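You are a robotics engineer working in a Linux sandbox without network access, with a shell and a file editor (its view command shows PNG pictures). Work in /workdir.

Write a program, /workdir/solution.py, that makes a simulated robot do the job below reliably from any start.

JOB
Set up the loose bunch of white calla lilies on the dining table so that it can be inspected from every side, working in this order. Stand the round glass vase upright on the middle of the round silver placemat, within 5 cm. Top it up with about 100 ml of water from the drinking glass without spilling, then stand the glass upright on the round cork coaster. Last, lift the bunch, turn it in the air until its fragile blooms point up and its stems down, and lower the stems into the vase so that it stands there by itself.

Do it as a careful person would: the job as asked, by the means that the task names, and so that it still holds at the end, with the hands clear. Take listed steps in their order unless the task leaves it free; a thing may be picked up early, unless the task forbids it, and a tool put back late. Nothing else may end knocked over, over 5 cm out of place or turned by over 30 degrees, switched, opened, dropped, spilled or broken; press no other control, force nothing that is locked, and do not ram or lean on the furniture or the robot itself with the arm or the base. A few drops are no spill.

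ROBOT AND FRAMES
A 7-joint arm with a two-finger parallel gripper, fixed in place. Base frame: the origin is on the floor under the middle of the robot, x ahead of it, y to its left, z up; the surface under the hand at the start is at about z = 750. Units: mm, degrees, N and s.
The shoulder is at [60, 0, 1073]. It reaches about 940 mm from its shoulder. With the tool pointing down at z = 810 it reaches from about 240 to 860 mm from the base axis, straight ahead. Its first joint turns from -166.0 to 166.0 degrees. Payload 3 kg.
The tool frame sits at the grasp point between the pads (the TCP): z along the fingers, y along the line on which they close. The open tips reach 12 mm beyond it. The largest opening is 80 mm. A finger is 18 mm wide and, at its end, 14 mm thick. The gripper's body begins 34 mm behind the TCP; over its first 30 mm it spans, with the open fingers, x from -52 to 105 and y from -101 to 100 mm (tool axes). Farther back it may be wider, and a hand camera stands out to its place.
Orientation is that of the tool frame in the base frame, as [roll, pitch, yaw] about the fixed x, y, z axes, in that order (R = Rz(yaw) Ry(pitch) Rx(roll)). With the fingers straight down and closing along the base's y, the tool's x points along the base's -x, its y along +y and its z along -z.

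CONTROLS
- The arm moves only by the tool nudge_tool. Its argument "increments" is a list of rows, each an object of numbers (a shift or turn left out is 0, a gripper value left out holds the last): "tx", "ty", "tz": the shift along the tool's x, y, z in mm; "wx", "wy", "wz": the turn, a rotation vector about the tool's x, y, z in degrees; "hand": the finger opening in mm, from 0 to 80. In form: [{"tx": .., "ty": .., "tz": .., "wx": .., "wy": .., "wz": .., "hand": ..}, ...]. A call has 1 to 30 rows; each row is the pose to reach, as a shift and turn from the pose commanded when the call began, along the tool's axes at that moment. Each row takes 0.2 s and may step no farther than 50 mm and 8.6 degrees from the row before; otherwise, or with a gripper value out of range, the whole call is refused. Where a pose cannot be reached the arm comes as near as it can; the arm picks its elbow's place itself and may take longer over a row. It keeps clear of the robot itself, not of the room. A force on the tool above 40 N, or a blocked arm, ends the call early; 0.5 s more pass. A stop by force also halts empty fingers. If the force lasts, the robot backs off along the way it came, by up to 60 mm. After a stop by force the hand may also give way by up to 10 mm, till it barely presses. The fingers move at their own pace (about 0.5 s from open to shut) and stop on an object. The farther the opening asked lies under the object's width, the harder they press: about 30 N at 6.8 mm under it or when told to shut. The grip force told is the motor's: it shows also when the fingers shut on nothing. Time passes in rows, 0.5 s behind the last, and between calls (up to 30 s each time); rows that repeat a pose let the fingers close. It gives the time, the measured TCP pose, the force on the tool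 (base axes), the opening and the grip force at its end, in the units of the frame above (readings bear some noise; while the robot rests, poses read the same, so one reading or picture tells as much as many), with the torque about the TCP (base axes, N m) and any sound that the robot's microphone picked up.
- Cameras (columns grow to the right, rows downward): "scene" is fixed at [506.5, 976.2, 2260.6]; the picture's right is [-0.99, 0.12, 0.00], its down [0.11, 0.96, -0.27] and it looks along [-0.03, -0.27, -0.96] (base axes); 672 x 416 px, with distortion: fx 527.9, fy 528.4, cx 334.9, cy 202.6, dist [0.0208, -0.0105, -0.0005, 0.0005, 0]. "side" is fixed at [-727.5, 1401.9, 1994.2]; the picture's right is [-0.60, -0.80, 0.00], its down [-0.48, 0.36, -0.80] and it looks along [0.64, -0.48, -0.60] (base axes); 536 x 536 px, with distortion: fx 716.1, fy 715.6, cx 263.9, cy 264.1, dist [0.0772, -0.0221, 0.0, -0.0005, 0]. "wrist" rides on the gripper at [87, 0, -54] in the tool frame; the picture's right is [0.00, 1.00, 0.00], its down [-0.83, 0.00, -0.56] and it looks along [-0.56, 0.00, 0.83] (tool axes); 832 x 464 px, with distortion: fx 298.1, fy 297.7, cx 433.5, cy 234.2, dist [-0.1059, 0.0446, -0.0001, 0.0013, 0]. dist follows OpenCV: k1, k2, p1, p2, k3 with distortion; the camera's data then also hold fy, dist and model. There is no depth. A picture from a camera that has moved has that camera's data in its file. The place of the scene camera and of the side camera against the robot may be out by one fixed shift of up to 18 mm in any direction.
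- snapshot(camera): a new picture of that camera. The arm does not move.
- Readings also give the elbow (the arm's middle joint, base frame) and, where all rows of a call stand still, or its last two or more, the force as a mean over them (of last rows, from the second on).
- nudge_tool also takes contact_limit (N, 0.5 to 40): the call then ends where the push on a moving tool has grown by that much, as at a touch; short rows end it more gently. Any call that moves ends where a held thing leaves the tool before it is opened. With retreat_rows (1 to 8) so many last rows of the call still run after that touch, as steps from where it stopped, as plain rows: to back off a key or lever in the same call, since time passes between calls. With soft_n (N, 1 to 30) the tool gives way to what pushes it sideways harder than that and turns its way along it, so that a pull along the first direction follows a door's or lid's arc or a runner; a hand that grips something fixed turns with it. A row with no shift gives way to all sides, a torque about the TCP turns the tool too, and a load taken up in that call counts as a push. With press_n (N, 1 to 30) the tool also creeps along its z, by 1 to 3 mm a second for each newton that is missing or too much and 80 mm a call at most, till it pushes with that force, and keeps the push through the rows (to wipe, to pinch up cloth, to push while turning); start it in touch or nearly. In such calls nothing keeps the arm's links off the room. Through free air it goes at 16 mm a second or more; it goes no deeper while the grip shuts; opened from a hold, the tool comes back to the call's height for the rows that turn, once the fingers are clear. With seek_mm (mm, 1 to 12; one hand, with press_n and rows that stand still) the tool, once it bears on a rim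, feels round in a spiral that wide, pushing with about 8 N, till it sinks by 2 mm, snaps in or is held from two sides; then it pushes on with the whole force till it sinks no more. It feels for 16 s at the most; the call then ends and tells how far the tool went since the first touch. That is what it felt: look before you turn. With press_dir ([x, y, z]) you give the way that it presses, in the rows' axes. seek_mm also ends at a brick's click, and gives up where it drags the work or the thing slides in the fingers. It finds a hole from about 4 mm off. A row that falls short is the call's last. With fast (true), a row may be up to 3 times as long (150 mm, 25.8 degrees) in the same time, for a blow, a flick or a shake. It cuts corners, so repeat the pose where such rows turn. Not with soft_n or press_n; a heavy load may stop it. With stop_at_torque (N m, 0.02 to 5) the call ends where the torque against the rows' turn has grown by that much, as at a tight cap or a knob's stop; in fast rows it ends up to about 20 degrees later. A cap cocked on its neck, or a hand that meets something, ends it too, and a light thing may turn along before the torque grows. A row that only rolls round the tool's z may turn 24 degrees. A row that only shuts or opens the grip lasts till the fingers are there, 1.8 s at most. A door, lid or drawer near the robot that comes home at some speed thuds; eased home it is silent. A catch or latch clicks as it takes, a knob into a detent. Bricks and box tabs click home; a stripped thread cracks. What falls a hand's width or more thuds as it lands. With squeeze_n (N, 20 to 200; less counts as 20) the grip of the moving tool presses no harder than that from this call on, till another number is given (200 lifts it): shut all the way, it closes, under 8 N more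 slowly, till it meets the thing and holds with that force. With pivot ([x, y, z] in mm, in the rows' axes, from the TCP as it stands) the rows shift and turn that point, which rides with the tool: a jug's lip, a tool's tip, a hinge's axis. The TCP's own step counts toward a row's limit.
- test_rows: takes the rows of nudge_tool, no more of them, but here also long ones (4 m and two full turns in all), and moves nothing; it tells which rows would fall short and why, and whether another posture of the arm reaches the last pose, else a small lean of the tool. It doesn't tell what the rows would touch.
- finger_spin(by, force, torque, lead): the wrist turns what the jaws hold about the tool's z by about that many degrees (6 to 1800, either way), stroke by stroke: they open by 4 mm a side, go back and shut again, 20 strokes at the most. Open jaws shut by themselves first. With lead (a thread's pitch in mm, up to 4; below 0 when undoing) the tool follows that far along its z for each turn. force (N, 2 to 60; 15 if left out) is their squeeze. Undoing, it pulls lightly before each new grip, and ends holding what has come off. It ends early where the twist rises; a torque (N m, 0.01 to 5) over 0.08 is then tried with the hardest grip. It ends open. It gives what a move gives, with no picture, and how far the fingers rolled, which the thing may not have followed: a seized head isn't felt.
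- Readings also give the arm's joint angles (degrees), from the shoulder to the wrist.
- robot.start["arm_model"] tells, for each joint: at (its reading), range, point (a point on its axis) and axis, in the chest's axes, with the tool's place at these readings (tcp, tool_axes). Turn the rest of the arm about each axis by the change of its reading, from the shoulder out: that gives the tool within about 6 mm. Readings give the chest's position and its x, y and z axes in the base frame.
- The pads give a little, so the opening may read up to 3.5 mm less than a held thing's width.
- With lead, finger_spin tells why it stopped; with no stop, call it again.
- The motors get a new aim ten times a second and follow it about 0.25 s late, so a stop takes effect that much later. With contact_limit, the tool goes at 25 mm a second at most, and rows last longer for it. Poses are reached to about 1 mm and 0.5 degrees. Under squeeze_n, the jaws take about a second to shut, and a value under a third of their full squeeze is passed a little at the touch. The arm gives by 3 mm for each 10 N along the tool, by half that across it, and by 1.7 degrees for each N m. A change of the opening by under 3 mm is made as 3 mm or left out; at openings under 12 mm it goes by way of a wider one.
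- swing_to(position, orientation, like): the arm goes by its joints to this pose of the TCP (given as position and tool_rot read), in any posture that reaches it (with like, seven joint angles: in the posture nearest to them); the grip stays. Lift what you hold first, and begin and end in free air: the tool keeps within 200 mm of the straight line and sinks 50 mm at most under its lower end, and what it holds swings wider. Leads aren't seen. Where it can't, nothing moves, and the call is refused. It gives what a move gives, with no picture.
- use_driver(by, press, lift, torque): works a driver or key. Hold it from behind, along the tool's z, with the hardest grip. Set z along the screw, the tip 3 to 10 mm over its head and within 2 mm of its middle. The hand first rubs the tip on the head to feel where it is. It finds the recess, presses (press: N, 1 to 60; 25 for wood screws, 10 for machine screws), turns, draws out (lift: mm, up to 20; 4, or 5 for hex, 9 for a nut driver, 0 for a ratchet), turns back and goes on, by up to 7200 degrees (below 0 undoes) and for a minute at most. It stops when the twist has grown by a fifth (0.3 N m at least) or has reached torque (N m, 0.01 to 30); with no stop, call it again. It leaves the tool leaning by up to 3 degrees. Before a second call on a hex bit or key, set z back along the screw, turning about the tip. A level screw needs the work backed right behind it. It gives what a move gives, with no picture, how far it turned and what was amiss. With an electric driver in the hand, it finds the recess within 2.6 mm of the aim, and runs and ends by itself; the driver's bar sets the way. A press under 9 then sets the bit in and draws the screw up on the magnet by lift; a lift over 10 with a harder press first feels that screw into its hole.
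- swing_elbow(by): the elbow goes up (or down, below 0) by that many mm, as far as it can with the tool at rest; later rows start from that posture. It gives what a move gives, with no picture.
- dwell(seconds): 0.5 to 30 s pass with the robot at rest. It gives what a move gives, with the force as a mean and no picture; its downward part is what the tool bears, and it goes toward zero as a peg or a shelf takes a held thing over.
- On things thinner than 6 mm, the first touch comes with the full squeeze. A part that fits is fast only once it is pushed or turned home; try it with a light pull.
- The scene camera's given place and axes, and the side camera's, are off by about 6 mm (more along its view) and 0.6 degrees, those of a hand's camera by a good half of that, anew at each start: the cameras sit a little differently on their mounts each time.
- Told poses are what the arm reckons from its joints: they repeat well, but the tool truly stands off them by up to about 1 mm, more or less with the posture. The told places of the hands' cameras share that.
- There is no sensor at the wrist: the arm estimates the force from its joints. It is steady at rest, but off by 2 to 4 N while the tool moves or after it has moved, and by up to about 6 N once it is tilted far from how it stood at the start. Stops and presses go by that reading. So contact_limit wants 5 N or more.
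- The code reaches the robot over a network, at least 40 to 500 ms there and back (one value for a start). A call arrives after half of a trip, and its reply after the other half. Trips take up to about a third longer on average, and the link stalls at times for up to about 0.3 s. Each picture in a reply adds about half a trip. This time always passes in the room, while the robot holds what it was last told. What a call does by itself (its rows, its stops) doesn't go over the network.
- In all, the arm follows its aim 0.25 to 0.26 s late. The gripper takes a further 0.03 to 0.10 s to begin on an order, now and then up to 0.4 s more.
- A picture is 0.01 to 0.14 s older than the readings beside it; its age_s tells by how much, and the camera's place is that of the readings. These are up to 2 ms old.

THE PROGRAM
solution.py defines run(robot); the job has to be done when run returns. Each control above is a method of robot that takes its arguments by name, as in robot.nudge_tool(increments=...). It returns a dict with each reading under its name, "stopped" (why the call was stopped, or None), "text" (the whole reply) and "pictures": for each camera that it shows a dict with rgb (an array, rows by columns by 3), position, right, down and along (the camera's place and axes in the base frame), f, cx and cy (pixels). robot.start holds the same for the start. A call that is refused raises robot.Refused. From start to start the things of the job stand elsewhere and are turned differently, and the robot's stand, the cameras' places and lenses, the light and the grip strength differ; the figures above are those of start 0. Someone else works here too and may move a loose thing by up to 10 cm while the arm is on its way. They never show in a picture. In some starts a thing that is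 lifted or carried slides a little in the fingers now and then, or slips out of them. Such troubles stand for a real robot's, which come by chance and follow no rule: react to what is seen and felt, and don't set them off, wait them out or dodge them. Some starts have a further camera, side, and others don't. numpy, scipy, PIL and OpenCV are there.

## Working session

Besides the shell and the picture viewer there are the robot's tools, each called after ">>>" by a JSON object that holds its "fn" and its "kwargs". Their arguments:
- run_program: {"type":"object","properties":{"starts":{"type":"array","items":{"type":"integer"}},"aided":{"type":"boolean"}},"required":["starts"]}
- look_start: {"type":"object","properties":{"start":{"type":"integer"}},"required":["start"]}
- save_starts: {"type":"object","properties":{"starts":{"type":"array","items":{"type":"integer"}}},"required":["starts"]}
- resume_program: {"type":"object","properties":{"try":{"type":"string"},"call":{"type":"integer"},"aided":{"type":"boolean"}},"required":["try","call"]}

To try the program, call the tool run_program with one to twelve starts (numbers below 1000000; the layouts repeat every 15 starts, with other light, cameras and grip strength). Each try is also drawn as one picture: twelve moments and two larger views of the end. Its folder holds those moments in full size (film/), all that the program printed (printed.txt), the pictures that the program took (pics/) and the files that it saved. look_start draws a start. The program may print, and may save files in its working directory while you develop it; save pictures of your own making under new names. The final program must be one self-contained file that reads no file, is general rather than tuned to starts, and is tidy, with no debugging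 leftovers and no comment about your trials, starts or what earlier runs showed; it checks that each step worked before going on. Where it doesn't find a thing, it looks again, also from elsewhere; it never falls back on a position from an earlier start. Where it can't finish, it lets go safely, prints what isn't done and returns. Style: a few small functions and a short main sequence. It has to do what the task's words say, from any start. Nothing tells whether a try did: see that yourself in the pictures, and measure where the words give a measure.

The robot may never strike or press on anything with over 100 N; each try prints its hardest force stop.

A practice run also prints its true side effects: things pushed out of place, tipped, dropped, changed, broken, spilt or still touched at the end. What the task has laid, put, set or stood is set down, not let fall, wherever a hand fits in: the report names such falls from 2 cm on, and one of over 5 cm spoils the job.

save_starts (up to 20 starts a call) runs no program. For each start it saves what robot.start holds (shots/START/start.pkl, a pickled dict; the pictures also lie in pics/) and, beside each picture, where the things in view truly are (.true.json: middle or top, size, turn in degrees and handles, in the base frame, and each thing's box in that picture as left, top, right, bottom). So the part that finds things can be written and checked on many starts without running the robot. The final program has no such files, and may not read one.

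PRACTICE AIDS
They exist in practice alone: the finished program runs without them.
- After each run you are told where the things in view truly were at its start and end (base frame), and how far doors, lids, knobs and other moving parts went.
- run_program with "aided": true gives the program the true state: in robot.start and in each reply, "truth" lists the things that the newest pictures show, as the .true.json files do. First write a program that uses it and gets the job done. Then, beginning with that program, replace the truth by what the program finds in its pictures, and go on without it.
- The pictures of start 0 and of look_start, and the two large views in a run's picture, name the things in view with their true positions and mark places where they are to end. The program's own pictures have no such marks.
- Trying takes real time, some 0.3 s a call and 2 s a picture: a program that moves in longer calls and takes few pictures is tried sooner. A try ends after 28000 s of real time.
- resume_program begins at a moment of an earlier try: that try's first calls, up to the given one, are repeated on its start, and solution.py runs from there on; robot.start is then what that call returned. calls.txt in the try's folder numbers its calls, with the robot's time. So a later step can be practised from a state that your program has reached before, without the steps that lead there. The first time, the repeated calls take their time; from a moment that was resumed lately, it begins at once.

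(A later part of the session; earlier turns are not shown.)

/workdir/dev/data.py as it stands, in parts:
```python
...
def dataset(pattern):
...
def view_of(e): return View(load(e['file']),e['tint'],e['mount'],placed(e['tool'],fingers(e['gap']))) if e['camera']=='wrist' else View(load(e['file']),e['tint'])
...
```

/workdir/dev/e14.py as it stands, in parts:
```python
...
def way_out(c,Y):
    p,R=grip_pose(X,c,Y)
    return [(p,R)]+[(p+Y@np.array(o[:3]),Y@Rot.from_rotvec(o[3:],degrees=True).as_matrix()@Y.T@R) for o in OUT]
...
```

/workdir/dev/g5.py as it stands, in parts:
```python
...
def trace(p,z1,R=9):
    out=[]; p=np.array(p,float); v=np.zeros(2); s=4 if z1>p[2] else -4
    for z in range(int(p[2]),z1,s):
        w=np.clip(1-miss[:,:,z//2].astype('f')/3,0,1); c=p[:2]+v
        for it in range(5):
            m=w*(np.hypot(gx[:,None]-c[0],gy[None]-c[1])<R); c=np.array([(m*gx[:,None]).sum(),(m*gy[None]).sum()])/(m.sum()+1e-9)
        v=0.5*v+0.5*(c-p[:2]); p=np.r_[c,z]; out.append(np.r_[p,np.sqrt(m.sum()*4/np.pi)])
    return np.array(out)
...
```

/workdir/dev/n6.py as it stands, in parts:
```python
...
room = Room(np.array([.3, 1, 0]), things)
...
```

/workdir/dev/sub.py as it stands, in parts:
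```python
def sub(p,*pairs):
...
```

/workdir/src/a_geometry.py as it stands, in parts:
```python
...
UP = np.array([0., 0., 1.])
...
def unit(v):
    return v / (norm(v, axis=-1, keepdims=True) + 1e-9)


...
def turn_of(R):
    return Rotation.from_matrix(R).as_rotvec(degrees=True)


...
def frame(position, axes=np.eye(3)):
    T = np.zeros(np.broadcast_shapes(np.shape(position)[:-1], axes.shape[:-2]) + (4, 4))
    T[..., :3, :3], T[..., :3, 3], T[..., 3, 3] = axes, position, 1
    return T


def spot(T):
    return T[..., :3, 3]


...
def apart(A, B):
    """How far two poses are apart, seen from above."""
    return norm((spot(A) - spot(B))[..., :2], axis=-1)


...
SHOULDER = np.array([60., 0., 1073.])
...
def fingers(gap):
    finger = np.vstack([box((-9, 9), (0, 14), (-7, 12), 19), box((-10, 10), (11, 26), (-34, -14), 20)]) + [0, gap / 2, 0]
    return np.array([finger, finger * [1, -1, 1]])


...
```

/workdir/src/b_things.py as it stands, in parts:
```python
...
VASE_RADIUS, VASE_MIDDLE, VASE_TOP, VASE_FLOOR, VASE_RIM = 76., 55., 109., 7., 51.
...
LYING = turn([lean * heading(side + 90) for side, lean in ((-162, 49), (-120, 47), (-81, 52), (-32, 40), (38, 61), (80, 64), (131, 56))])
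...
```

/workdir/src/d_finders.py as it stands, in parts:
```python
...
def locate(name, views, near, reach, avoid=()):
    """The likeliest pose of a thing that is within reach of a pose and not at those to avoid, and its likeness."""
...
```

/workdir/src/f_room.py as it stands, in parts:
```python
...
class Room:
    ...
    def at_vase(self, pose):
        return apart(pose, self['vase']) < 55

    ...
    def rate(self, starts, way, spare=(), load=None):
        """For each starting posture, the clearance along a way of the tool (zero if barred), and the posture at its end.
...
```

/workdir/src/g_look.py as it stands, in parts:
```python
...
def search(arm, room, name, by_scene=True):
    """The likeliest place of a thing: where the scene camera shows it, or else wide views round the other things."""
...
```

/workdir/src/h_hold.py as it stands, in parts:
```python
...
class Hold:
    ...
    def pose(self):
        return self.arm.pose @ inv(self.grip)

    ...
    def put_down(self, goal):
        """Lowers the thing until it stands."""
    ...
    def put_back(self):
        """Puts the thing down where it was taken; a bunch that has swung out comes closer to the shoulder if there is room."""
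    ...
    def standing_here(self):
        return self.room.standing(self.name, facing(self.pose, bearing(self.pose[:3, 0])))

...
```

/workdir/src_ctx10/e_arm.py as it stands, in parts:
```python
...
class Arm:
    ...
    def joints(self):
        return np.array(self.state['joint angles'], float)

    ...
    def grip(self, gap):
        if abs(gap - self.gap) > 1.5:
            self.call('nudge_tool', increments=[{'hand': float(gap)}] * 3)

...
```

```bash
cd /workdir; ls runs | tail -5; cat src/h_hold.py; sed -n '/^def likeliest/,/^def look_again/p' src/g_look.py
```

```text
057_start69
058_start69
059_start69
060_start22
061_start22


# ---------------------------------------------------------------- holding a thing

# For each thing: the opening to come and go with, the one asked for the grip, the range that shows a hold, how far it
# may slide, the degrees by which the fingers have room to rise when it has swung round in them, and how that is seen.
HOLDS = {'vase': (45, 80, (66, 76), 1, 0, None), 'glass': (80, 0, (61, 73), 18, 9, grip_on_glass),
         'bunch': (26, 0, (7, 22), 6.5, 4, grip_on_bunch)}


class Hold:
    """The hand at a thing. Its way is a list of tool poses in the thing's frame, from the grip outward."""

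    def __init__(self, arm, room, name, way):
        self.arm, self.room, self.name, self.way = arm, room, name, way
        self.open, self.shut, self.gaps, self.slack, self.play, self.find_grip = HOLDS[name]
        self.grip, self.trail, self.way_out, self.view = way[0], [], [arm.pose], None

    @property
    def pose(self):
        return self.arm.pose @ inv(self.grip)

    @property
    def swing(self):
        return twist_between(self.grip, self.way[0])

    def take(self):
        arm, room, name, way = self.arm, self.room, self.name, self.way
        arm.grip(self.open)
        for k in range(len(way) - 1, 0, -1):
            arm.move(room[name] @ way[k], step=20 if k > 2 else 8)
            self.way_out = room[name] @ way[k:]
            look_again(arm, room, name)
        arm.move(room[name] @ way[1])
        arm.move(room[name] @ way[0], step=4, contact_limit=12)
        arm.grip(self.shut)
        self.trail, self.way_out = [room[name]], None
        self.check()

    def check(self):
        """Feels that the thing is still held, and looks whether it sits in the fingers as it did at first."""
        if not self.gaps[0] < self.arm.gap < self.gaps[1]:
            self.trail = []
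            raise Trouble(f'the {self.name} is not in the fingers')
        if self.find_grip:
            self.view = self.arm.look()
            self.grip = self.find_grip(self.view, self.arm.pose, self.grip)

    def tool_for(self, pose):
        """The tool's pose that has the thing there, as upright as the hand has room for.

        A leaning bunch is centred at the rim when over the vase, and else at the fingers.
        """
        swing = turn_of(self.way[0][:3, :3] @ self.grip[:3, :3].T)
        rises = self.grip[2, 2] > self.way[0][2, 2]
        lean = swing * max(0, 0.88 - (self.play if rises else 25) / (norm(swing) + 1e-9))
        centre = 0 * UP
        if self.name == 'bunch':
            centre = UP * max(self.room['vase'][2, 3] + VASE_TOP - pose[2, 3], 0) if self.room.at_vase(pose) else spot(self.grip)
        leaning = frame(centre, turn(lean)) @ frame(-centre)
        lift = max(0.6 * norm(lean) - leaning[2, 3], -placed(leaning, OUTLINES[self.name])[:, 2].min())
        return pose @ raised(leaning, lift) @ self.grip

    def bring(self, pose):
        goal = self.tool_for(pose)
        going_down = {'contact_limit': 15} if goal[2, 3] < self.arm.pose[2, 3] - 12 else {}
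        self.arm.move(goal, step=8, **going_down)
        self.check()

    def carry(self, *goals, leg_length=50):
        """Takes the thing through these poses in short legs, as long as it sits well in the fingers."""
        for goal in goals:
            for pose in leg(self.trail[-1], goal, leg_length):
                self.trail.append(pose)
                self.bring(pose)
                if norm(spot(self.grip) - spot(self.way[0])) > self.slack or lean_of(inv(pose) @ self.tool_for(pose) @ inv(self.grip)) > 14:
                    raise Trouble(f'the {self.name} has slipped in the fingers')

    def go_back(self):
        """Takes the thing back the way it came, to above where it stood."""
        while self.trail and apart(self.trail[-1], self.trail[0]) > 1:
            self.trail.pop()
            self.bring(self.trail[-1])

    def put_down(self, goal):
        """Lowers the thing until it stands."""
        for pose in leg(raised(goal, self.pose[2, 3] - goal[2, 3]), goal, 36)[:-1]:
            self.trail.append(pose)
            self.bring(pose)
        self.trail.append(goal)
        above = self.tool_for(goal)
        down = raised(above, goal[2, 3] - (above @ inv(self.grip))[2, 3] - 2)
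        self.arm.follow(path_along([self.arm.pose, above, down], 2)[1:], contact_limit=12)
        if self.arm.pose[2, 3] > above[2, 3] + 4:
            self.arm.follow(leg(self.arm.pose, down, 1.5), contact_limit=12)
        if self.arm.pose[2, 3] > above[2, 3] + 18:
            raise Trouble(f'something is in the way of the {self.name}')
        self.room.things[self.name], self.trail = goal, []
        if self.name == 'bunch' and lean_of(goal) < 1 and not self.room.at_vase(goal):
            self.stand_up(goal @ self.way[0])
        self.way_out = goal @ self.way[1:]

    def stand_up(self, home):
        """Rights a leaning thing in strokes that end with the tool at home: presses its foot on the table and draws its top over it."""
        while lean_of(self.pose) > 4:
            tool, pose = self.arm.pose, self.pose
            axis = unit(np.cross(pose[:3, 2], UP))
            lever = spot(tool) - spot(pose) - FOOT_RADIUS * np.cross(pose[:3, 2], axis)
            stroke = turn(min(lean_of(pose), 12) * axis) @ lever - lever
            start = frame((spot(home) - stroke - spot(tool)) * [1, 1, 0]) @ tool
            self.arm.move(raised(tool, 16), raised(start, 12), step=8, slack=25)
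            self.arm.follow(leg(self.arm.pose, start, 2), contact_limit=12)
            self.arm.follow(leg(self.arm.pose, frame(spot(start) + stroke, home[:3, :3]), 2),
                            press_n=22 if lean_of(pose) > 39 else 14, press_dir=(-tool[2, :3]).tolist())
            self.check()
            if lean_of(self.pose) > lean_of(pose) - 1:
                raise Trouble(f'the {self.name} does not come upright')

    def put_back(self):
        """Puts the thing down where it was taken; a bunch that has swung out comes closer to the shoulder if there is room."""
        goal, here = self.trail[0], self.arm.pose
        if self.name == 'bunch' and self.swing > 10:
            shift = (SHOULDER - spot(goal)) * [1, 1, 0] * max(0, 1 - 800 / apart(goal, frame(SHOULDER)))
            for closer in frame([shift, shift / 2]):
                if self.room.rate(self.arm.joints[None], [here, closer @ here, *(closer @ goal @ self.way[:-1])], spare=[self.name])[0].any():
                    goal = closer @ goal
                    break
        self.put_down(goal)

    def standing_here(self):
        return self.room.standing(self.name, facing(self.pose, bearing(self.pose[:3, 0])))

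    def let_go(self):
        """Opens the fingers, withdraws, and rises if there is room. What they hold is first put back, or else down where it is."""
        with suppress(Trouble):
            self.go_back()
        with suppress(Trouble):
            if self.trail:
                self.put_back() if apart(self.trail[-1], self.trail[0]) <= 1 else self.put_down(self.standing_here())
        self.arm.grip(self.open if self.swing < 30 else max(self.open, 56))
        if self.way_out is None:
            self.way_out = self.arm.pose @ inv(self.way[0]) @ self.way[1:]
        self.arm.move(*self.way_out[:-1], step=10, slack=60)
        if self.room.rate(self.arm.joints[None], [self.arm.pose, self.way_out[-1]], spare=[self.name])[0].any():
            self.arm.move(self.way_out[-1], step=10, slack=60)


@contextmanager
def holding(arm, room, name, options):
    """Takes a thing by the best of the options (clearance, posture, (pose, way)), and lets go of it whatever happens."""
    room.things[name], way = travel(arm, room, options)
    hold = Hold(arm, room, name, way)
    try:
        hold.take()
        yield hold
    finally:
        hold.let_go()
def likeliest(room, name, views, near):
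    """The likeliest pose of a thing near this one, and its likeness. A bunch that does not clearly stand may be lying."""
    standing = locate(name, views, room.standing(name, facing(near, 0)), 140, not_there(room, name))
    if name != 'bunch' or standing[1] > 0.6:
        return standing
    lying = max((locate(name, views, room.standing(name, frame(spot(near), axes)), 240) for axes in LYING), key=lambda fit: fit[1])
    return lying if lying[1] > 0.6 else standing


def survey(arm, room, *names):
    """Looks from above, from ever new places, until two views agree on where each of the things is."""
    views, expected = [], {name: room[name] if name in room.things else search(arm, room, name) for name in names}
    for attempt in range(9):
        if attempt in (3, 6):
            views, expected = [], {name: search(arm, room, name, by_scene=attempt == 3) for name in expected}
        views.append(look_down_on(arm, room, np.vstack([placed(pose, WORTH_SEEING[name]) for name, pose in expected.items()]), views))
        for name in list(expected) if len(views) > 1 else ():
            pose, likeness = likeliest(room, name, views, expected[name])
            if likeness > LOOKS[name][2]:
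                room.things[name], _ = refine(name, views, room.standing(name, pose))
                room.views[name] = list(views)
                del expected[name]
        if not expected:
            return
    raise Trouble(f'the {next(iter(expected))} is not to be seen anywhere')


def look_again(arm, room, name):
```

View /workdir/runs/061_start22/film.png

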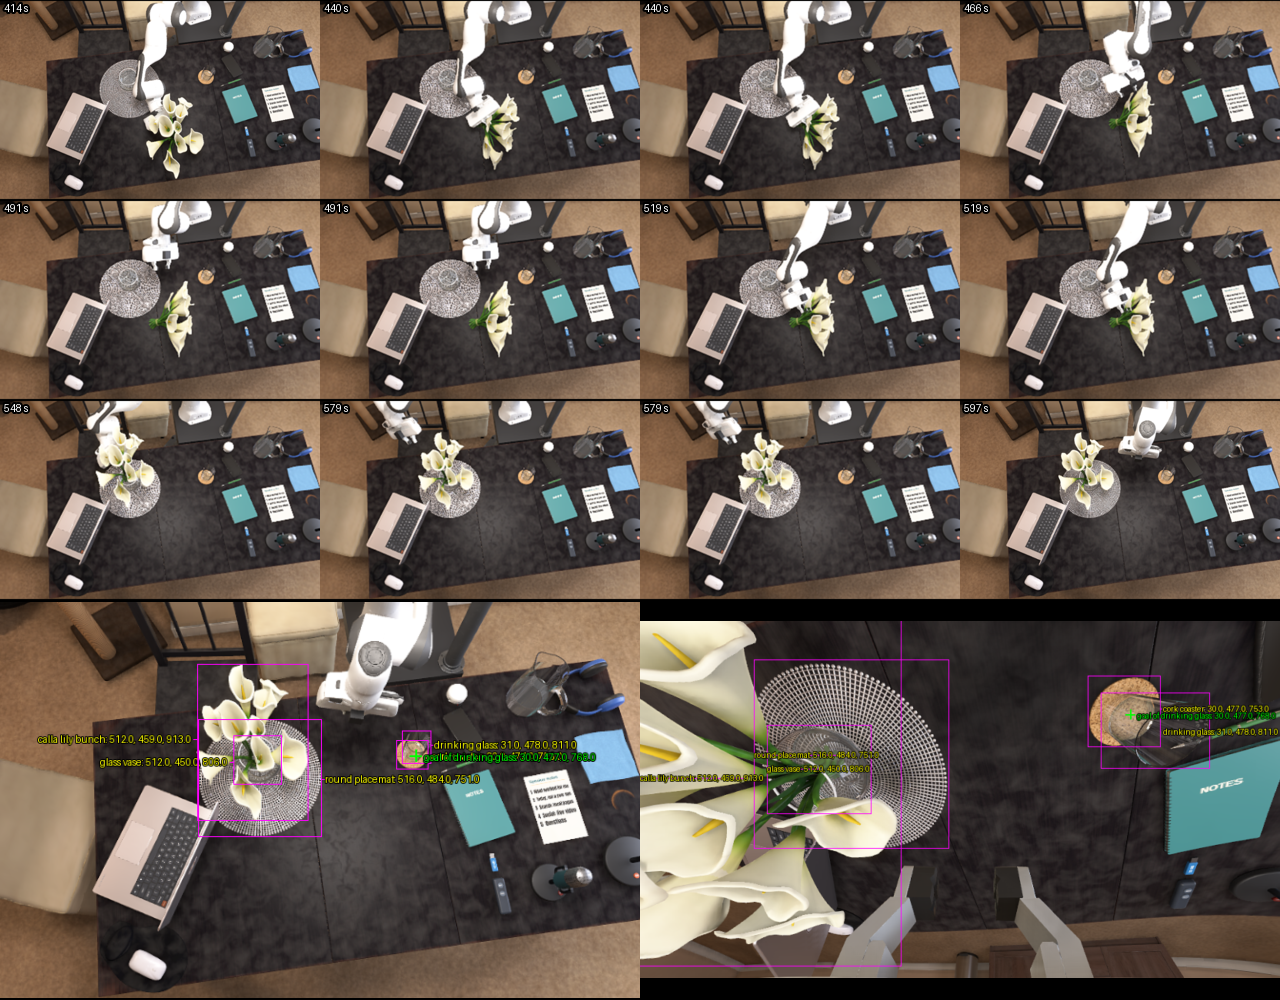

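```bash
cd /workdir; export OMP_NUM_THREADS=1 OPENBLAS_NUM_THREADS=1; cat > /tmp/e.py <<'E'
exec(open('/workdir/dev/sub.py').read())
sub('h_hold.py',(("        A leaning bunch is centred at the rim","        leaning = frame(centre"),'''        A leaning bunch, which has the hand higher, is centred at the rim when over the vase, and else at the fingers.
        """
        play, centre = self.play if self.grip[2, 2] > self.way[0][2, 2] else 25, 0 * UP
        if self.name == 'bunch':
            play += 0.12 * self.swing
            centre = UP * max(self.room['vase'][2, 3] + VASE_TOP - pose[2, 3], 0) if self.room.at_vase(pose) else spot(self.grip)
        lean = max(self.swing - play, 0) * unit(turn_of(self.way[0][:3, :3] @ self.grip[:3, :3].T))
'''),
("""            if self.trail:
                self.put_back() if apart(self.trail[-1], self.trail[0]) <= 1 else self.put_down(self.standing_here())
""","""            if self.trail:
                self.put_down(self.standing_here() if self.away else self.place_to_rest())
"""),
("        while self.trail and apart(self.trail[-1], self.trail[0]) > 1:","        while self.away:"),
("    def take(self):",'''    @property
    def away(self):
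        return bool(self.trail) and apart(self.trail[-1], self.trail[0]) > 1

    def take(self):'''),
(("    def put_back","    def standing_here"),'''    def place_to_rest(self):
        """Where the thing was taken from; for a bunch that has swung out, closer to the shoulder if there is room."""
        place, here = self.trail[0], self.arm.pose
        shift = (SHOULDER - spot(place)) * [1, 1, 0] * max(0, 1 - 800 / apart(place, frame(SHOULDER)))
        for closer in frame([shift, shift / 2]) if self.name == 'bunch' and self.swing > 10 else ():
            if self.has_room([here, closer @ here, *(closer @ place @ self.way[:-1])]):
                return closer @ place
        return place

    def has_room(self, way):
        return self.room.rate(self.arm.joints[None], way, spare=[self.name])[0].any()

'''),
("        if self.room.rate(self.arm.joints[None], [self.arm.pose, self.way_out[-1]], spare=[self.name])[0].any():","        if self.has_room([self.arm.pose, self.way_out[-1]]):"))
E
python3 /tmp/e.py; sh build.sh src/z_log.py
cat > dev/ly2.py <<'E'
exec(open('/workdir/dev/data.py').read())
import re
for f in sorted(glob.glob('/workdir/runs/05[45]_*')):
    D=dataset(os.path.basename(f)); L=[l for l in open(f+'/trace.txt') if l.startswith('survey') and ' bu ' in l][:2]
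    for l in L:
        k=int(l.split('pic ')[1].split()[0]); p=np.array(re.search(r'bu \[(.*)\]',l).group(1).split(),float)
        V=[view_of(e) for e in D[k-2:k]]; near=frame(p)
        s=locate('bunch',V,near,140)[1]; ly=max(locate('bunch',V,frame(p+UP*18,a),240)[1] for a in LYING)
        print(os.path.basename(f),k,'%.2f %.2f'%(s,ly),flush=True)
E
timeout 560 python3 dev/ly2.py | awk '{printf "%s/%s  ", $3, $4}'; echo; grep "locate bunch" runs/061_start22/trace.txt
```

```text
0.58/0.36  0.70/0.40  0.69/0.44  0.68/0.43  0.64/0.34  0.69/0.43  0.75/0.43  0.67/0.38  0.71/0.54  0.69/0.40  0.74/0.55  0.68/0.44  0.67/0.34  0.65/0.30  0.60/0.31  0.59/0.33  0.73/0.46  0.74/0.37  0.68/0.32  0.68/0.40  0.75/0.47  0.68/0.39  0.71/0.41  0.80/0.46  0.74/0.45  0.71/0.43  0.68/0.36  0.69/0.36  0.76/0.46  0.68/0.35  0.71/0.48  0.68/0.39  0.73/0.34  0.69/0.47  0.77/0.45  0.74/0.38  0.75/0.43  0.73/0.40  0.72/0.40  0.75/0.46  0.76/0.31  0.60/0.37  0.78/0.47  0.74/0.42  0.64/0.34  0.67/0.39  0.72/0.41  0.72/0.39  
   locate bunch 2 [346. 757. 750.] -0.08
   locate bunch 2 [384. 719. 767.] 0.20
   locate bunch 2 [406. 729. 767.] 0.32
   locate bunch 2 [407. 734. 768.] 0.76
   locate bunch 2 [360. 776. 765.] 0.08
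   locate bunch 2 [440. 724. 770.] 0.22
   locate bunch 2 [460. 758. 771.] 0.19
   locate bunch 2 [361. 831. 769.] 0.16
```

>>> {"fn": "run_program", "kwargs": {"starts": [78,79,80,81,82,83,84,85,86,88,89,132], "aided": false}}

```text
start 78: the program ran to its end; ended at 336 s after 242 calls; force stops 0; side effects: none; picture: runs/062_start78/film.png
truly, at the start (base frame, mm): glass vase middle [310.0, 500.0, 805.0], turned -90.0 degrees; round placemat middle [616.0, 484.0, 751.0], turned -90.0 degrees; drinking glass middle [257.0, 369.0, 805.0], turned -83.0 degrees; cork coaster middle [107.0, 312.0, 753.0], turned 43.0 degrees; calla lily bunch middle [399.0, 842.0, 903.0], turned -90.0 degrees; glass vase top [310.0, 500.0, 757.0], turned -90.0 degrees
truly, at the end (base frame, mm): glass vase middle [615.0, 452.0, 806.0], turned -115.0 degrees; round placemat middle [616.0, 484.0, 751.0], turned -90.0 degrees; drinking glass middle [103.0, 311.0, 811.0], turned -82.0 degrees; cork coaster middle [107.0, 312.0, 753.0], turned 43.0 degrees; calla lily bunch middle [612.0, 469.0, 911.0], turned -79.0 degrees; glass vase top [615.0, 452.0, 759.0], turned -115.0 degrees; pen middle [-20.0, 535.0, 755.0], turned 12.0 degrees; dial middle [-40.0, 310.0, 798.0], turned to 0.0 degrees (shut 0.0, open 355.0); mobile phone middle [-50.0, 425.0, 754.0], turned -159.0 degrees; kitchen timer middle [-40.0, 310.0, 767.0], turned 180.0 degrees; notebook middle [-40.0, 680.0, 756.0], turned -170.0 degrees
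truly, parts that move: dial turns from 0 (shut) to 355 (open) degrees: 0 at the start, 0 to 0 on the way, 0 at the end; escape key slides from 0 (shut) to 2 (open) mm: -0 at the start, -0 to -0 on the way, -0 at the end; grave key slides from 0 (shut) to 2 (open) mm: -0 at the start, -0 to -0 on the way, -0 at the end; dim key slides from 0 (shut) to 2 (open) mm: -0 at the start, -0 to -0 on the way, -0 at the end; 1 key slides from 0 (shut) to 2 (open) mm: -0 at the start, -0 to -0 on the way, -0 at the end; tab key slides from 0 (shut) to 2 (open) mm: -0 at the start, -0 to -0 on the way, -0 at the end; bright key slides from 0 (shut) to 2 (open) mm: -0 at the start, -0 to -0 on the way, -0 at the end; 2 key slides from 0 (shut) to 2 (open) mm: -0 at the start, -0 to -0 on the way, -0 at the end
Done; 101 ml went into the vase.
water [143, 42] slip {'vase': '0mm 0°', 'glass': '2mm 0°', 'bunch': '0mm 6°'} pics 93

start 79: the program ran to its end; ended at 601 s after 336 calls; force stops 0; side effects: none; picture: runs/062_start79/film.png
truly, at the start (base frame, mm): glass vase middle [210.0, 500.0, 805.0], turned -90.0 degrees; round placemat middle [516.0, 484.0, 751.0], turned -90.0 degrees; drinking glass middle [199.0, 349.0, 805.0], turned -82.0 degrees; cork coaster middle [33.0, 465.0, 753.0], turned -82.0 degrees; calla lily bunch middle [299.0, 842.0, 903.0], turned -90.0 degrees; glass vase top [210.0, 500.0, 757.0], turned -90.0 degrees; dial middle [-140.0, 310.0, 798.0], turned to 0.0 degrees (shut 0.0, open 355.0); kitchen timer middle [-140.0, 310.0, 767.0], turned 180.0 degrees
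truly, at the end (base frame, mm): glass vase middle [523.0, 454.0, 806.0], turned -119.0 degrees; round placemat middle [516.0, 484.0, 751.0], turned -90.0 degrees; drinking glass middle [32.0, 465.0, 811.0], turned -83.0 degrees; cork coaster middle [33.0, 465.0, 753.0], turned -82.0 degrees; calla lily bunch middle [521.0, 466.0, 911.0], turned -66.0 degrees; glass vase top [523.0, 454.0, 759.0], turned -119.0 degrees; pen middle [-120.0, 535.0, 755.0], turned 12.0 degrees; notebook middle [-140.0, 680.0, 756.0], turned -170.0 degrees; mobile phone middle [-150.0, 425.0, 754.0], turned -159.0 degrees; dial middle [-140.0, 310.0, 798.0], turned to 0.0 degrees (shut 0.0, open 355.0)
truly, parts that move: dial turns from 0 (shut) to 355 (open) degrees: 0 at the start, 0 to 0 on the way, 0 at the end; laptop lid turns from 0 (shut) to 105 (open) degrees: 101.5 at the start, 101.5 to 101.5 on the way, 101.5 at the end; grave key slides from 0 (shut) to 2 (open) mm: -0 at the start, -0 to -0 on the way, -0 at the end; 1 key slides from 0 (shut) to 2 (open) mm: -0 at the start, -0 to -0 on the way, -0 at the end; tab key slides from 0 (shut) to 2 (open) mm: -0 at the start, -0 to -0 on the way, -0 at the end; 2 key slides from 0 (shut) to 2 (open) mm: -0 at the start, -0 to -0 on the way, -0 at the end; caps lock key slides from 0 (shut) to 2 (open) mm: -0 at the start, -0 to -0 on the way, -0 at the end; Q key slides from 0 (shut) to 2 (open) mm: -0 at the start, -0 to -0 on the way, -0 at the end
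Trying again: the vase is no longer where it was.
Trying again: the glass has slipped in the fingers.
Trying again: the glass has slipped in the fingers.
Done; 97 ml went into the vase.
water [142, 141, 45] slip {'vase': '0mm 0°', 'glass': '1mm 0°', 'bunch': '0mm 6°'} pics 126

start 80: the program ran to its end; ended at 352 s after 239 calls; force stops 0; side effects: none; picture: runs/062_start80/film.png
truly, at the start (base frame, mm): glass vase middle [500.0, -160.0, 805.0], turned 180.0 degrees; round placemat middle [484.0, -466.0, 751.0], turned 180.0 degrees; drinking glass middle [354.0, -152.0, 805.0], turned 58.0 degrees; cork coaster middle [341.0, 45.0, 753.0], turned 174.0 degrees; calla lily bunch middle [842.0, -249.0, 903.0], turned 180.0 degrees; glass vase top [500.0, -160.0, 757.0], turned 180.0 degrees
truly, at the end (base frame, mm): glass vase middle [449.0, -464.0, 806.0], turned 150.0 degrees; round placemat middle [484.0, -466.0, 751.0], turned 180.0 degrees; drinking glass middle [342.0, 45.0, 811.0], turned 103.0 degrees; cork coaster middle [341.0, 45.0, 753.0], turned 174.0 degrees; calla lily bunch middle [462.0, -455.0, 911.0], turned -155.0 degrees; glass vase top [449.0, -464.0, 759.0], turned 150.0 degrees; dial middle [310.0, 190.0, 798.0], turned to 0.0 degrees (shut 0.0, open 355.0)
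truly, parts that move: laptop lid turns from 0 (shut) to 105 (open) degrees: 101.5 at the start, 101.5 to 101.5 on the way, 101.5 at the end; dial turns from 0 (shut) to 355 (open) degrees: 0 at the start, 0 to 0 on the way, 0 at the end; escape key slides from 0 (shut) to 2 (open) mm: -0 at the start, -0 to -0 on the way, -0 at the end; grave key slides from 0 (shut) to 2 (open) mm: -0 at the start, -0 to -0 on the way, -0 at the end; dim key slides from 0 (shut) to 2 (open) mm: -0 at the start, -0 to -0 on the way, -0 at the end; 1 key slides from 0 (shut) to 2 (open) mm: -0 at the start, -0 to -0 on the way, -0 at the end; tab key slides from 0 (shut) to 2 (open) mm: -0 at the start, -0 to -0 on the way, -0 at the end; bright key slides from 0 (shut) to 2 (open) mm: -0 at the start, -0 to -0 on the way, -0 at the end
Done; 99 ml went into the vase.
water [147, 48] slip {'vase': '0mm 0°', 'glass': '3mm 1°', 'bunch': '0mm 3°'} pics 93

start 81: the program ran to its end; ended at 336 s after 236 calls; force stops 0; side effects: none; picture: runs/062_start81/film.png
truly, at the start (base frame, mm): glass vase middle [260.0, 500.0, 805.0], turned -90.0 degrees; round placemat middle [566.0, 484.0, 751.0], turned -90.0 degrees; drinking glass middle [264.0, 275.0, 805.0], turned -96.0 degrees; cork coaster middle [119.0, 475.0, 753.0], turned 91.0 degrees; calla lily bunch middle [349.0, 842.0, 903.0], turned -90.0 degrees; glass vase top [260.0, 500.0, 757.0], turned -90.0 degrees; water jug middle [-320.0, 370.0, 855.0], turned 110.0 degrees; dial middle [-90.0, 310.0, 798.0], turned to 0.0 degrees (shut 0.0, open 355.0); mobile phone middle [-100.0, 425.0, 754.0], turned -159.0 degrees; pen middle [-70.0, 535.0, 755.0], turned 12.0 degrees; kitchen timer middle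 [-90.0, 310.0, 767.0], turned 180.0 degrees; notebook middle [-90.0, 680.0, 756.0], turned -170.0 degrees
truly, at the end (base frame, mm): glass vase middle [565.0, 447.0, 806.0], turned -120.0 degrees; round placemat middle [566.0, 484.0, 751.0], turned -90.0 degrees; drinking glass middle [124.0, 471.0, 811.0], turned -97.0 degrees; cork coaster middle [119.0, 475.0, 753.0], turned 91.0 degrees; calla lily bunch middle [563.0, 458.0, 911.0], turned -69.0 degrees; glass vase top [565.0, 447.0, 759.0], turned -120.0 degrees
truly, parts that move: dial turns from 0 (shut) to 355 (open) degrees: 0 at the start, 0 to 0 on the way, 0 at the end; escape key slides from 0 (shut) to 2 (open) mm: -0 at the start, -0 to -0 on the way, -0 at the end; grave key slides from 0 (shut) to 2 (open) mm: -0 at the start, -0 to -0 on the way, -0 at the end; dim key slides from 0 (shut) to 2 (open) mm: -0 at the start, -0 to -0 on the way, -0 at the end; 1 key slides from 0 (shut) to 2 (open) mm: -0 at the start, -0 to -0 on the way, -0 at the end; tab key slides from 0 (shut) to 2 (open) mm: -0 at the start, -0 to -0 on the way, -0 at the end; bright key slides from 0 (shut) to 2 (open) mm: -0 at the start, -0 to -0 on the way, -0 at the end; 2 key slides from 0 (shut) to 2 (open) mm: -0 at the start, -0 to -0 on the way, -0 at the end
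Done; 108 ml went into the vase.
water [141, 33] slip {'vase': '0mm 0°', 'glass': '1mm 1°', 'bunch': '0mm 5°'} pics 94

start 82: the program ran to its end; ended at 355 s after 244 calls; force stops 0; side effects: none; picture: runs/062_start82/film.png
truly, at the start (base frame, mm): glass vase middle [210.0, 500.0, 805.0], turned -90.0 degrees; round placemat middle [516.0, 484.0, 751.0], turned -90.0 degrees; drinking glass middle [58.0, 333.0, 805.0], turned -18.0 degrees; cork coaster middle [30.0, 477.0, 753.0], turned -11.0 degrees; calla lily bunch middle [299.0, 842.0, 903.0], turned -90.0 degrees; glass vase top [210.0, 500.0, 757.0], turned -90.0 degrees; dial middle [-140.0, 310.0, 798.0], turned to 0.0 degrees (shut 0.0, open 355.0); pen middle [-120.0, 535.0, 755.0], turned 12.0 degrees; mobile phone middle [-150.0, 425.0, 754.0], turned -159.0 degrees; kitchen timer middle [-140.0, 310.0, 767.0], turned 180.0 degrees
truly, at the end (base frame, mm): glass vase middle [513.0, 453.0, 806.0], turned -118.0 degrees; round placemat middle [516.0, 484.0, 751.0], turned -90.0 degrees; drinking glass middle [32.0, 479.0, 811.0], turned -25.0 degrees; cork coaster middle [30.0, 477.0, 753.0], turned -11.0 degrees; calla lily bunch middle [513.0, 465.0, 911.0], turned -65.0 degrees; dial middle [-140.0, 310.0, 798.0], turned to 0.0 degrees (shut 0.0, open 355.0); kitchen timer middle [-140.0, 310.0, 767.0], turned 180.0 degrees; mobile phone middle [-150.0, 425.0, 754.0], turned -159.0 degrees; pen middle [-120.0, 535.0, 755.0], turned 12.0 degrees
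truly, parts that move: dial turns from 0 (shut) to 355 (open) degrees: 0 at the start, 0 to 0 on the way, 0 at the end; grave key slides from 0 (shut) to 2 (open) mm: -0 at the start, -0 to -0 on the way, -0 at the end; 1 key slides from 0 (shut) to 2 (open) mm: -0 at the start, -0 to -0 on the way, -0 at the end; tab key slides from 0 (shut) to 2 (open) mm: -0 at the start, -0 to -0 on the way, -0 at the end; 2 key slides from 0 (shut) to 2 (open) mm: -0 at the start, -0 to -0 on the way, -0 at the end; caps lock key slides from 0 (shut) to 2 (open) mm: -0 at the start, -0 to -0 on the way, -0 at the end; Q key slides from 0 (shut) to 2 (open) mm: -0 at the start, -0 to -0 on the way, -0 at the end; 3 key slides from 0 (shut) to 2 (open) mm: -0 at the start, -0 to -0 on the way, -0 at the end
Done; 93 ml went into the vase.
water [155, 62] slip {'vase': '0mm 0°', 'glass': '4mm 2°', 'bunch': '0mm 10°'} pics 95

start 83: the program ran to its end; ended at 373 s after 238 calls; force stops 0; side effects: none; picture: runs/062_start83/film.png
truly, at the start (base frame, mm): glass vase middle [260.0, 500.0, 805.0], turned -90.0 degrees; round placemat middle [566.0, 484.0, 751.0], turned -90.0 degrees; drinking glass middle [254.0, 293.0, 805.0], turned -105.0 degrees; cork coaster middle [79.0, 346.0, 753.0], turned 18.0 degrees; calla lily bunch middle [349.0, 842.0, 903.0], turned -90.0 degrees; glass vase top [260.0, 500.0, 757.0], turned -90.0 degrees; dial middle [-90.0, 310.0, 798.0], turned to 0.0 degrees (shut 0.0, open 355.0); mobile phone middle [-100.0, 425.0, 754.0], turned -159.0 degrees; pen middle [-70.0, 535.0, 755.0], turned 12.0 degrees; kitchen timer middle [-90.0, 310.0, 767.0], turned 180.0 degrees; water jug middle [-320.0, 370.0, 855.0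], turned 110.0 degrees
truly, at the end (base frame, mm): glass vase middle [559.0, 446.0, 806.0], turned -116.0 degrees; round placemat middle [566.0, 484.0, 751.0], turned -90.0 degrees; drinking glass middle [81.0, 347.0, 811.0], turned -101.0 degrees; cork coaster middle [79.0, 346.0, 753.0], turned 18.0 degrees; calla lily bunch middle [555.0, 456.0, 912.0], turned -67.0 degrees; glass vase top [559.0, 446.0, 759.0], turned -116.0 degrees; dial middle [-90.0, 310.0, 798.0], turned to 0.0 degrees (shut 0.0, open 355.0); mobile phone middle [-100.0, 425.0, 754.0], turned -159.0 degrees; pen middle [-70.0, 535.0, 755.0], turned 12.0 degrees; kitchen timer middle [-90.0, 310.0, 767.0], turned 180.0 degrees; water jug middle [-320.0, 370.0, 855.0], turned 110.0 degrees; notebook middle [-90.0, 680.0, 756.0], turned -170.0 degrees
truly, parts that move: dial turns from 0 (shut) to 355 (open) degrees: 0 at the start, 0 to 0 on the way, 0 at the end; escape key slides from 0 (shut) to 2 (open) mm: -0 at the start, -0 to -0 on the way, -0 at the end; grave key slides from 0 (shut) to 2 (open) mm: -0 at the start, -0 to -0 on the way, -0 at the end; dim key slides from 0 (shut) to 2 (open) mm: -0 at the start, -0 to -0 on the way, -0 at the end; 1 key slides from 0 (shut) to 2 (open) mm: -0 at the start, -0 to -0 on the way, -0 at the end; tab key slides from 0 (shut) to 2 (open) mm: -0 at the start, -0 to -0 on the way, -0 at the end; bright key slides from 0 (shut) to 2 (open) mm: -0 at the start, -0 to -0 on the way, -0 at the end; 2 key slides from 0 (shut) to 2 (open) mm: -0 at the start, -0 to -0 on the way, -0 at the end
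Done; 103 ml went into the vase.
water [157, 54] slip {'vase': '0mm 0°', 'glass': '4mm 3°', 'bunch': '0mm 9°'} pics 94

start 84: the program ran to its end; ended at 350 s after 232 calls; force stops 0; side effects: none; picture: runs/062_start84/film.png
truly, at the start (base frame, mm): glass vase middle [260.0, 500.0, 805.0], turned -90.0 degrees; round placemat middle [566.0, 484.0, 751.0], turned -90.0 degrees; drinking glass middle [259.0, 362.0, 805.0], turned -43.0 degrees; cork coaster middle [84.0, 404.0, 753.0], turned -136.0 degrees; calla lily bunch middle [349.0, 842.0, 903.0], turned -90.0 degrees; glass vase top [260.0, 500.0, 757.0], turned -90.0 degrees
truly, at the end (base frame, mm): glass vase middle [568.0, 448.0, 806.0], turned -116.0 degrees; round placemat middle [566.0, 484.0, 751.0], turned -90.0 degrees; drinking glass middle [86.0, 404.0, 811.0], turned -43.0 degrees; cork coaster middle [84.0, 404.0, 753.0], turned -136.0 degrees; calla lily bunch middle [566.0, 465.0, 911.0], turned -70.0 degrees; glass vase top [568.0, 448.0, 759.0], turned -116.0 degrees; dial middle [-90.0, 310.0, 798.0], turned to 0.0 degrees (shut 0.0, open 355.0); kitchen timer middle [-90.0, 310.0, 767.0], turned 180.0 degrees; mobile phone middle [-100.0, 425.0, 754.0], turned -159.0 degrees; pen middle [-70.0, 535.0, 755.0], turned 12.0 degrees
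truly, parts that move: dial turns from 0 (shut) to 355 (open) degrees: 0 at the start, 0 to 0 on the way, 0 at the end; escape key slides from 0 (shut) to 2 (open) mm: -0 at the start, -0 to -0 on the way, -0 at the end; grave key slides from 0 (shut) to 2 (open) mm: -0 at the start, -0 to -0 on the way, -0 at the end; dim key slides from 0 (shut) to 2 (open) mm: -0 at the start, -0 to -0 on the way, -0 at the end; 1 key slides from 0 (shut) to 2 (open) mm: -0 at the start, -0 to -0 on the way, -0 at the end; tab key slides from 0 (shut) to 2 (open) mm: -0 at the start, -0 to -0 on the way, -0 at the end; bright key slides from 0 (shut) to 2 (open) mm: -0 at the start, -0 to -0 on the way, -0 at the end; 2 key slides from 0 (shut) to 2 (open) mm: -0 at the start, -0 to -0 on the way, -0 at the end
Done; 93 ml went into the vase.
water [142, 50] slip {'vase': '0mm 0°', 'glass': '1mm 1°', 'bunch': '0mm 5°'} pics 93

start 85: the program ran to its end; ended at 357 s after 231 calls; force stops 0; side effects: none; picture: runs/062_start85/film.png
truly, at the start (base frame, mm): glass vase middle [500.0, -160.0, 805.0], turned 180.0 degrees; round placemat middle [484.0, -466.0, 751.0], turned -180.0 degrees; drinking glass middle [326.0, -155.0, 805.0], turned 18.0 degrees; cork coaster middle [388.0, 12.0, 753.0], turned -42.0 degrees; calla lily bunch middle [842.0, -249.0, 903.0], turned 180.0 degrees; glass vase top [500.0, -160.0, 757.0], turned 180.0 degrees
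truly, at the end (base frame, mm): glass vase middle [450.0, -465.0, 806.0], turned 150.0 degrees; round placemat middle [484.0, -466.0, 751.0], turned 180.0 degrees; drinking glass middle [387.0, 10.0, 811.0], turned 18.0 degrees; cork coaster middle [388.0, 12.0, 753.0], turned -42.0 degrees; calla lily bunch middle [464.0, -461.0, 911.0], turned -160.0 degrees; glass vase top [450.0, -465.0, 759.0], turned 150.0 degrees; pen middle [535.0, 170.0, 755.0], turned -78.0 degrees; mobile phone middle [425.0, 200.0, 754.0], turned 111.0 degrees; dial middle [310.0, 190.0, 798.0], turned to 0.0 degrees (shut 0.0, open 355.0); kitchen timer middle [310.0, 190.0, 767.0], turned 90.0 degrees; notebook middle [680.0, 190.0, 756.0], turned 100.0 degrees; water jug middle [370.0, 420.0, 855.0], turned 20.0 degrees
truly, parts that move: dial turns from 0 (shut) to 355 (open) degrees: 0 at the start, 0 to 0 on the way, 0 at the end; escape key slides from 0 (shut) to 2 (open) mm: -0 at the start, -0 to -0 on the way, -0 at the end; grave key slides from 0 (shut) to 2 (open) mm: -0 at the start, -0 to -0 on the way, -0 at the end; dim key slides from 0 (shut) to 2 (open) mm: -0 at the start, -0 to -0 on the way, -0 at the end; 1 key slides from 0 (shut) to 2 (open) mm: -0 at the start, -0 to -0 on the way, -0 at the end; tab key slides from 0 (shut) to 2 (open) mm: -0 at the start, -0 to -0 on the way, -0 at the end; bright key slides from 0 (shut) to 2 (open) mm: -0 at the start, -0 to -0 on the way, -0 at the end; 2 key slides from 0 (shut) to 2 (open) mm: -0 at the start, -0 to -0 on the way, -0 at the end
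Done; 101 ml went into the vase.
water [137, 36] slip {'vase': '0mm 0°', 'glass': '1mm 0°', 'bunch': '0mm 4°'} pics 93

start 86: the program ran to its end; ended at 390 s after 208 calls; force stops 0; side effects: none; picture: runs/062_start86/film.png
truly, at the start (base frame, mm): glass vase middle [310.0, 500.0, 805.0], turned -90.0 degrees; round placemat middle [616.0, 484.0, 751.0], turned -90.0 degrees; drinking glass middle [356.0, 308.0, 805.0], turned 96.0 degrees; cork coaster middle [170.0, 303.0, 753.0], turned 86.0 degrees; calla lily bunch middle [399.0, 842.0, 903.0], turned -90.0 degrees; glass vase top [310.0, 500.0, 757.0], turned -90.0 degrees
truly, at the end (base frame, mm): glass vase middle [613.0, 449.0, 806.0], turned -114.0 degrees; round placemat middle [616.0, 484.0, 751.0], turned -90.0 degrees; drinking glass middle [170.0, 304.0, 811.0], turned 65.0 degrees; cork coaster middle [170.0, 303.0, 753.0], turned 86.0 degrees; calla lily bunch middle [616.0, 462.0, 911.0], turned -76.0 degrees; glass vase top [613.0, 449.0, 759.0], turned -114.0 degrees; dial middle [-40.0, 310.0, 798.0], turned to 0.0 degrees (shut 0.0, open 355.0); kitchen timer middle [-40.0, 310.0, 767.0], turned 180.0 degrees; pen middle [-20.0, 535.0, 755.0], turned 12.0 degrees; mobile phone middle [-50.0, 425.0, 754.0], turned -159.0 degrees
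truly, parts that move: dial turns from 0 (shut) to 355 (open) degrees: 0 at the start, 0 to 0 on the way, 0 at the end; escape key slides from 0 (shut) to 2 (open) mm: -0 at the start, -0 to -0 on the way, -0 at the end; grave key slides from 0 (shut) to 2 (open) mm: -0 at the start, -0 to -0 on the way, -0 at the end; dim key slides from 0 (shut) to 2 (open) mm: -0 at the start, -0 to -0 on the way, -0 at the end; 1 key slides from 0 (shut) to 2 (open) mm: -0 at the start, -0 to -0 on the way, -0 at the end; tab key slides from 0 (shut) to 2 (open) mm: -0 at the start, -0 to -0 on the way, -0 at the end; bright key slides from 0 (shut) to 2 (open) mm: -0 at the start, -0 to -0 on the way, -0 at the end; 2 key slides from 0 (shut) to 2 (open) mm: -0 at the start, -0 to -0 on the way, -0 at the end
Done; 95 ml went into the vase.
water [146, 50] slip {'vase': '0mm 0°', 'glass': '1mm 2°', 'bunch': '0mm 12°'} pics 83

start 88: the program ran to its end; ended at 323 s after 237 calls; force stops 0; side effects: none; picture: runs/062_start88/film.png
truly, at the start (base frame, mm): glass vase middle [260.0, 500.0, 805.0], turned -90.0 degrees; round placemat middle [566.0, 484.0, 751.0], turned -90.0 degrees; drinking glass middle [114.0, 465.0, 805.0], turned 114.0 degrees; cork coaster middle [148.0, 284.0, 753.0], turned -136.0 degrees; calla lily bunch middle [349.0, 842.0, 903.0], turned -90.0 degrees; glass vase top [260.0, 500.0, 757.0], turned -90.0 degrees; dial middle [-90.0, 310.0, 798.0], turned to 0.0 degrees (shut 0.0, open 355.0); pen middle [-70.0, 535.0, 755.0], turned 12.0 degrees
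truly, at the end (base frame, mm): glass vase middle [562.0, 451.0, 806.0], turned -116.0 degrees; round placemat middle [566.0, 484.0, 751.0], turned -90.0 degrees; drinking glass middle [148.0, 285.0, 811.0], turned 114.0 degrees; cork coaster middle [148.0, 284.0, 753.0], turned -136.0 degrees; calla lily bunch middle [553.0, 465.0, 911.0], turned -69.0 degrees; glass vase top [562.0, 451.0, 759.0], turned -116.0 degrees
truly, parts that move: dial turns from 0 (shut) to 355 (open) degrees: 0 at the start, 0 to 0 on the way, 0 at the end; escape key slides from 0 (shut) to 2 (open) mm: -0 at the start, -0 to -0 on the way, -0 at the end; grave key slides from 0 (shut) to 2 (open) mm: -0 at the start, -0 to -0 on the way, -0 at the end; dim key slides from 0 (shut) to 2 (open) mm: -0 at the start, -0 to -0 on the way, -0 at the end; 1 key slides from 0 (shut) to 2 (open) mm: -0 at the start, -0 to -0 on the way, -0 at the end; tab key slides from 0 (shut) to 2 (open) mm: -0 at the start, -0 to -0 on the way, -0 at the end; bright key slides from 0 (shut) to 2 (open) mm: -0 at the start, -0 to -0 on the way, -0 at the end; 2 key slides from 0 (shut) to 2 (open) mm: -0 at the start, -0 to -0 on the way, -0 at the end
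Done; 98 ml went into the vase.
water [139, 40] slip {'vase': '0mm 0°', 'glass': '2mm 1°', 'bunch': '0mm 5°'} pics 95

start 89: the program ran to its end; ended at 472 s after 284 calls; force stops 0; side effects: none; picture: runs/062_start89/film.png
truly, at the start (base frame, mm): glass vase middle [160.0, 500.0, 805.0], turned -90.0 degrees; round placemat middle [466.0, 484.0, 751.0], turned -90.0 degrees; drinking glass middle [151.0, 372.0, 805.0], turned -176.0 degrees; cork coaster middle [29.0, 334.0, 753.0], turned 155.0 degrees; calla lily bunch middle [249.0, 842.0, 903.0], turned -90.0 degrees; glass vase top [160.0, 500.0, 757.0], turned -90.0 degrees
truly, at the end (base frame, mm): glass vase middle [462.0, 450.0, 806.0], turned -120.0 degrees; round placemat middle [466.0, 484.0, 751.0], turned -90.0 degrees; drinking glass middle [33.0, 334.0, 811.0], turned -173.0 degrees; cork coaster middle [29.0, 334.0, 753.0], turned 155.0 degrees; calla lily bunch middle [463.0, 463.0, 911.0], turned -73.0 degrees; glass vase top [462.0, 450.0, 759.0], turned -120.0 degrees; pen middle [-170.0, 535.0, 755.0], turned 12.0 degrees; mobile phone middle [-200.0, 425.0, 754.0], turned -159.0 degrees; dial middle [-190.0, 310.0, 798.0], turned to 0.0 degrees (shut 0.0, open 355.0); notebook middle [-190.0, 680.0, 756.0], turned -170.0 degrees
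truly, parts that move: dial turns from 0 (shut) to 355 (open) degrees: 0 at the start, 0 to 0 on the way, 0 at the end; escape key slides from 0 (shut) to 2 (open) mm: -0 at the start, -0 to -0 on the way, -0 at the end; grave key slides from 0 (shut) to 2 (open) mm: -0 at the start, -0 to -0 on the way, -0 at the end; dim key slides from 0 (shut) to 2 (open) mm: -0 at the start, -0 to -0 on the way, -0 at the end; 1 key slides from 0 (shut) to 2 (open) mm: -0 at the start, -0 to -0 on the way, -0 at the end; tab key slides from 0 (shut) to 2 (open) mm: -0 at the start, -0 to -0 on the way, -0 at the end; bright key slides from 0 (shut) to 2 (open) mm: -0 at the start, -0 to -0 on the way, -0 at the end; 2 key slides from 0 (shut) to 2 (open) mm: -0 at the start, -0 to -0 on the way, -0 at the end
Trying again: the glass has slipped in the fingers.
Done; 103 ml went into the vase.
water [150, 150, 47] slip {'vase': '0mm 0°', 'glass': '2mm 4°', 'bunch': '0mm 12°'} pics 111

start 132: the program ran to its end; ended at 533 s after 292 calls; force stops 0; side effects: none; picture: runs/062_start132/film.png
truly, at the start (base frame, mm): glass vase middle [750.0, 160.0, 805.0], turned 0.0 degrees; round placemat middle [766.0, 466.0, 751.0], turned 0.0 degrees; drinking glass middle [944.0, -27.0, 805.0], turned 171.0 degrees; cork coaster middle [828.0, -59.0, 753.0], turned -165.0 degrees; calla lily bunch middle [408.0, 249.0, 903.0], turned 0.0 degrees; glass vase top [750.0, 160.0, 757.0], turned 0.0 degrees
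truly, at the end (base frame, mm): glass vase middle [750.0, 437.0, 806.0], turned 22.0 degrees; round placemat middle [766.0, 466.0, 751.0], turned 0.0 degrees; drinking glass middle [828.0, -60.0, 811.0], turned -147.0 degrees; cork coaster middle [828.0, -59.0, 753.0], turned -165.0 degrees; calla lily bunch middle [782.0, 429.0, 912.0], turned 110.0 degrees; glass vase top [750.0, 437.0, 759.0], turned 22.0 degrees; pen middle [715.0, -170.0, 755.0], turned 102.0 degrees; notebook middle [570.0, -190.0, 756.0], turned -80.0 degrees; mobile phone middle [825.0, -200.0, 754.0], turned -69.0 degrees; dial middle [940.0, -190.0, 798.0], turned to 0.0 degrees (shut 0.0, open 355.0)
truly, parts that move: laptop lid turns from 0 (shut) to 105 (open) degrees: 101.5 at the start, 101.5 to 101.5 on the way, 101.5 at the end; dial turns from 0 (shut) to 355 (open) degrees: 0 at the start, 0 to 0 on the way, 0 at the end; escape key slides from 0 (shut) to 2 (open) mm: -0 at the start, -0 to -0 on the way, -0 at the end; grave key slides from 0 (shut) to 2 (open) mm: -0 at the start, -0 to -0 on the way, -0 at the end; dim key slides from 0 (shut) to 2 (open) mm: -0 at the start, -0 to -0 on the way, -0 at the end; 1 key slides from 0 (shut) to 2 (open) mm: -0 at the start, -0 to -0 on the way, -0 at the end; tab key slides from 0 (shut) to 2 (open) mm: -0 at the start, -0 to -0 on the way, -0 at the end; bright key slides from 0 (shut) to 2 (open) mm: -0 at the start, -0 to -0 on the way, -0 at the end
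Trying again: the glass has slipped in the fingers.
Done; 96 ml went into the vase.
water [147, 51] slip {'vase': '0mm 0°', 'glass': '2mm 0°', 'bunch': '0mm 15°'} pics 108
```

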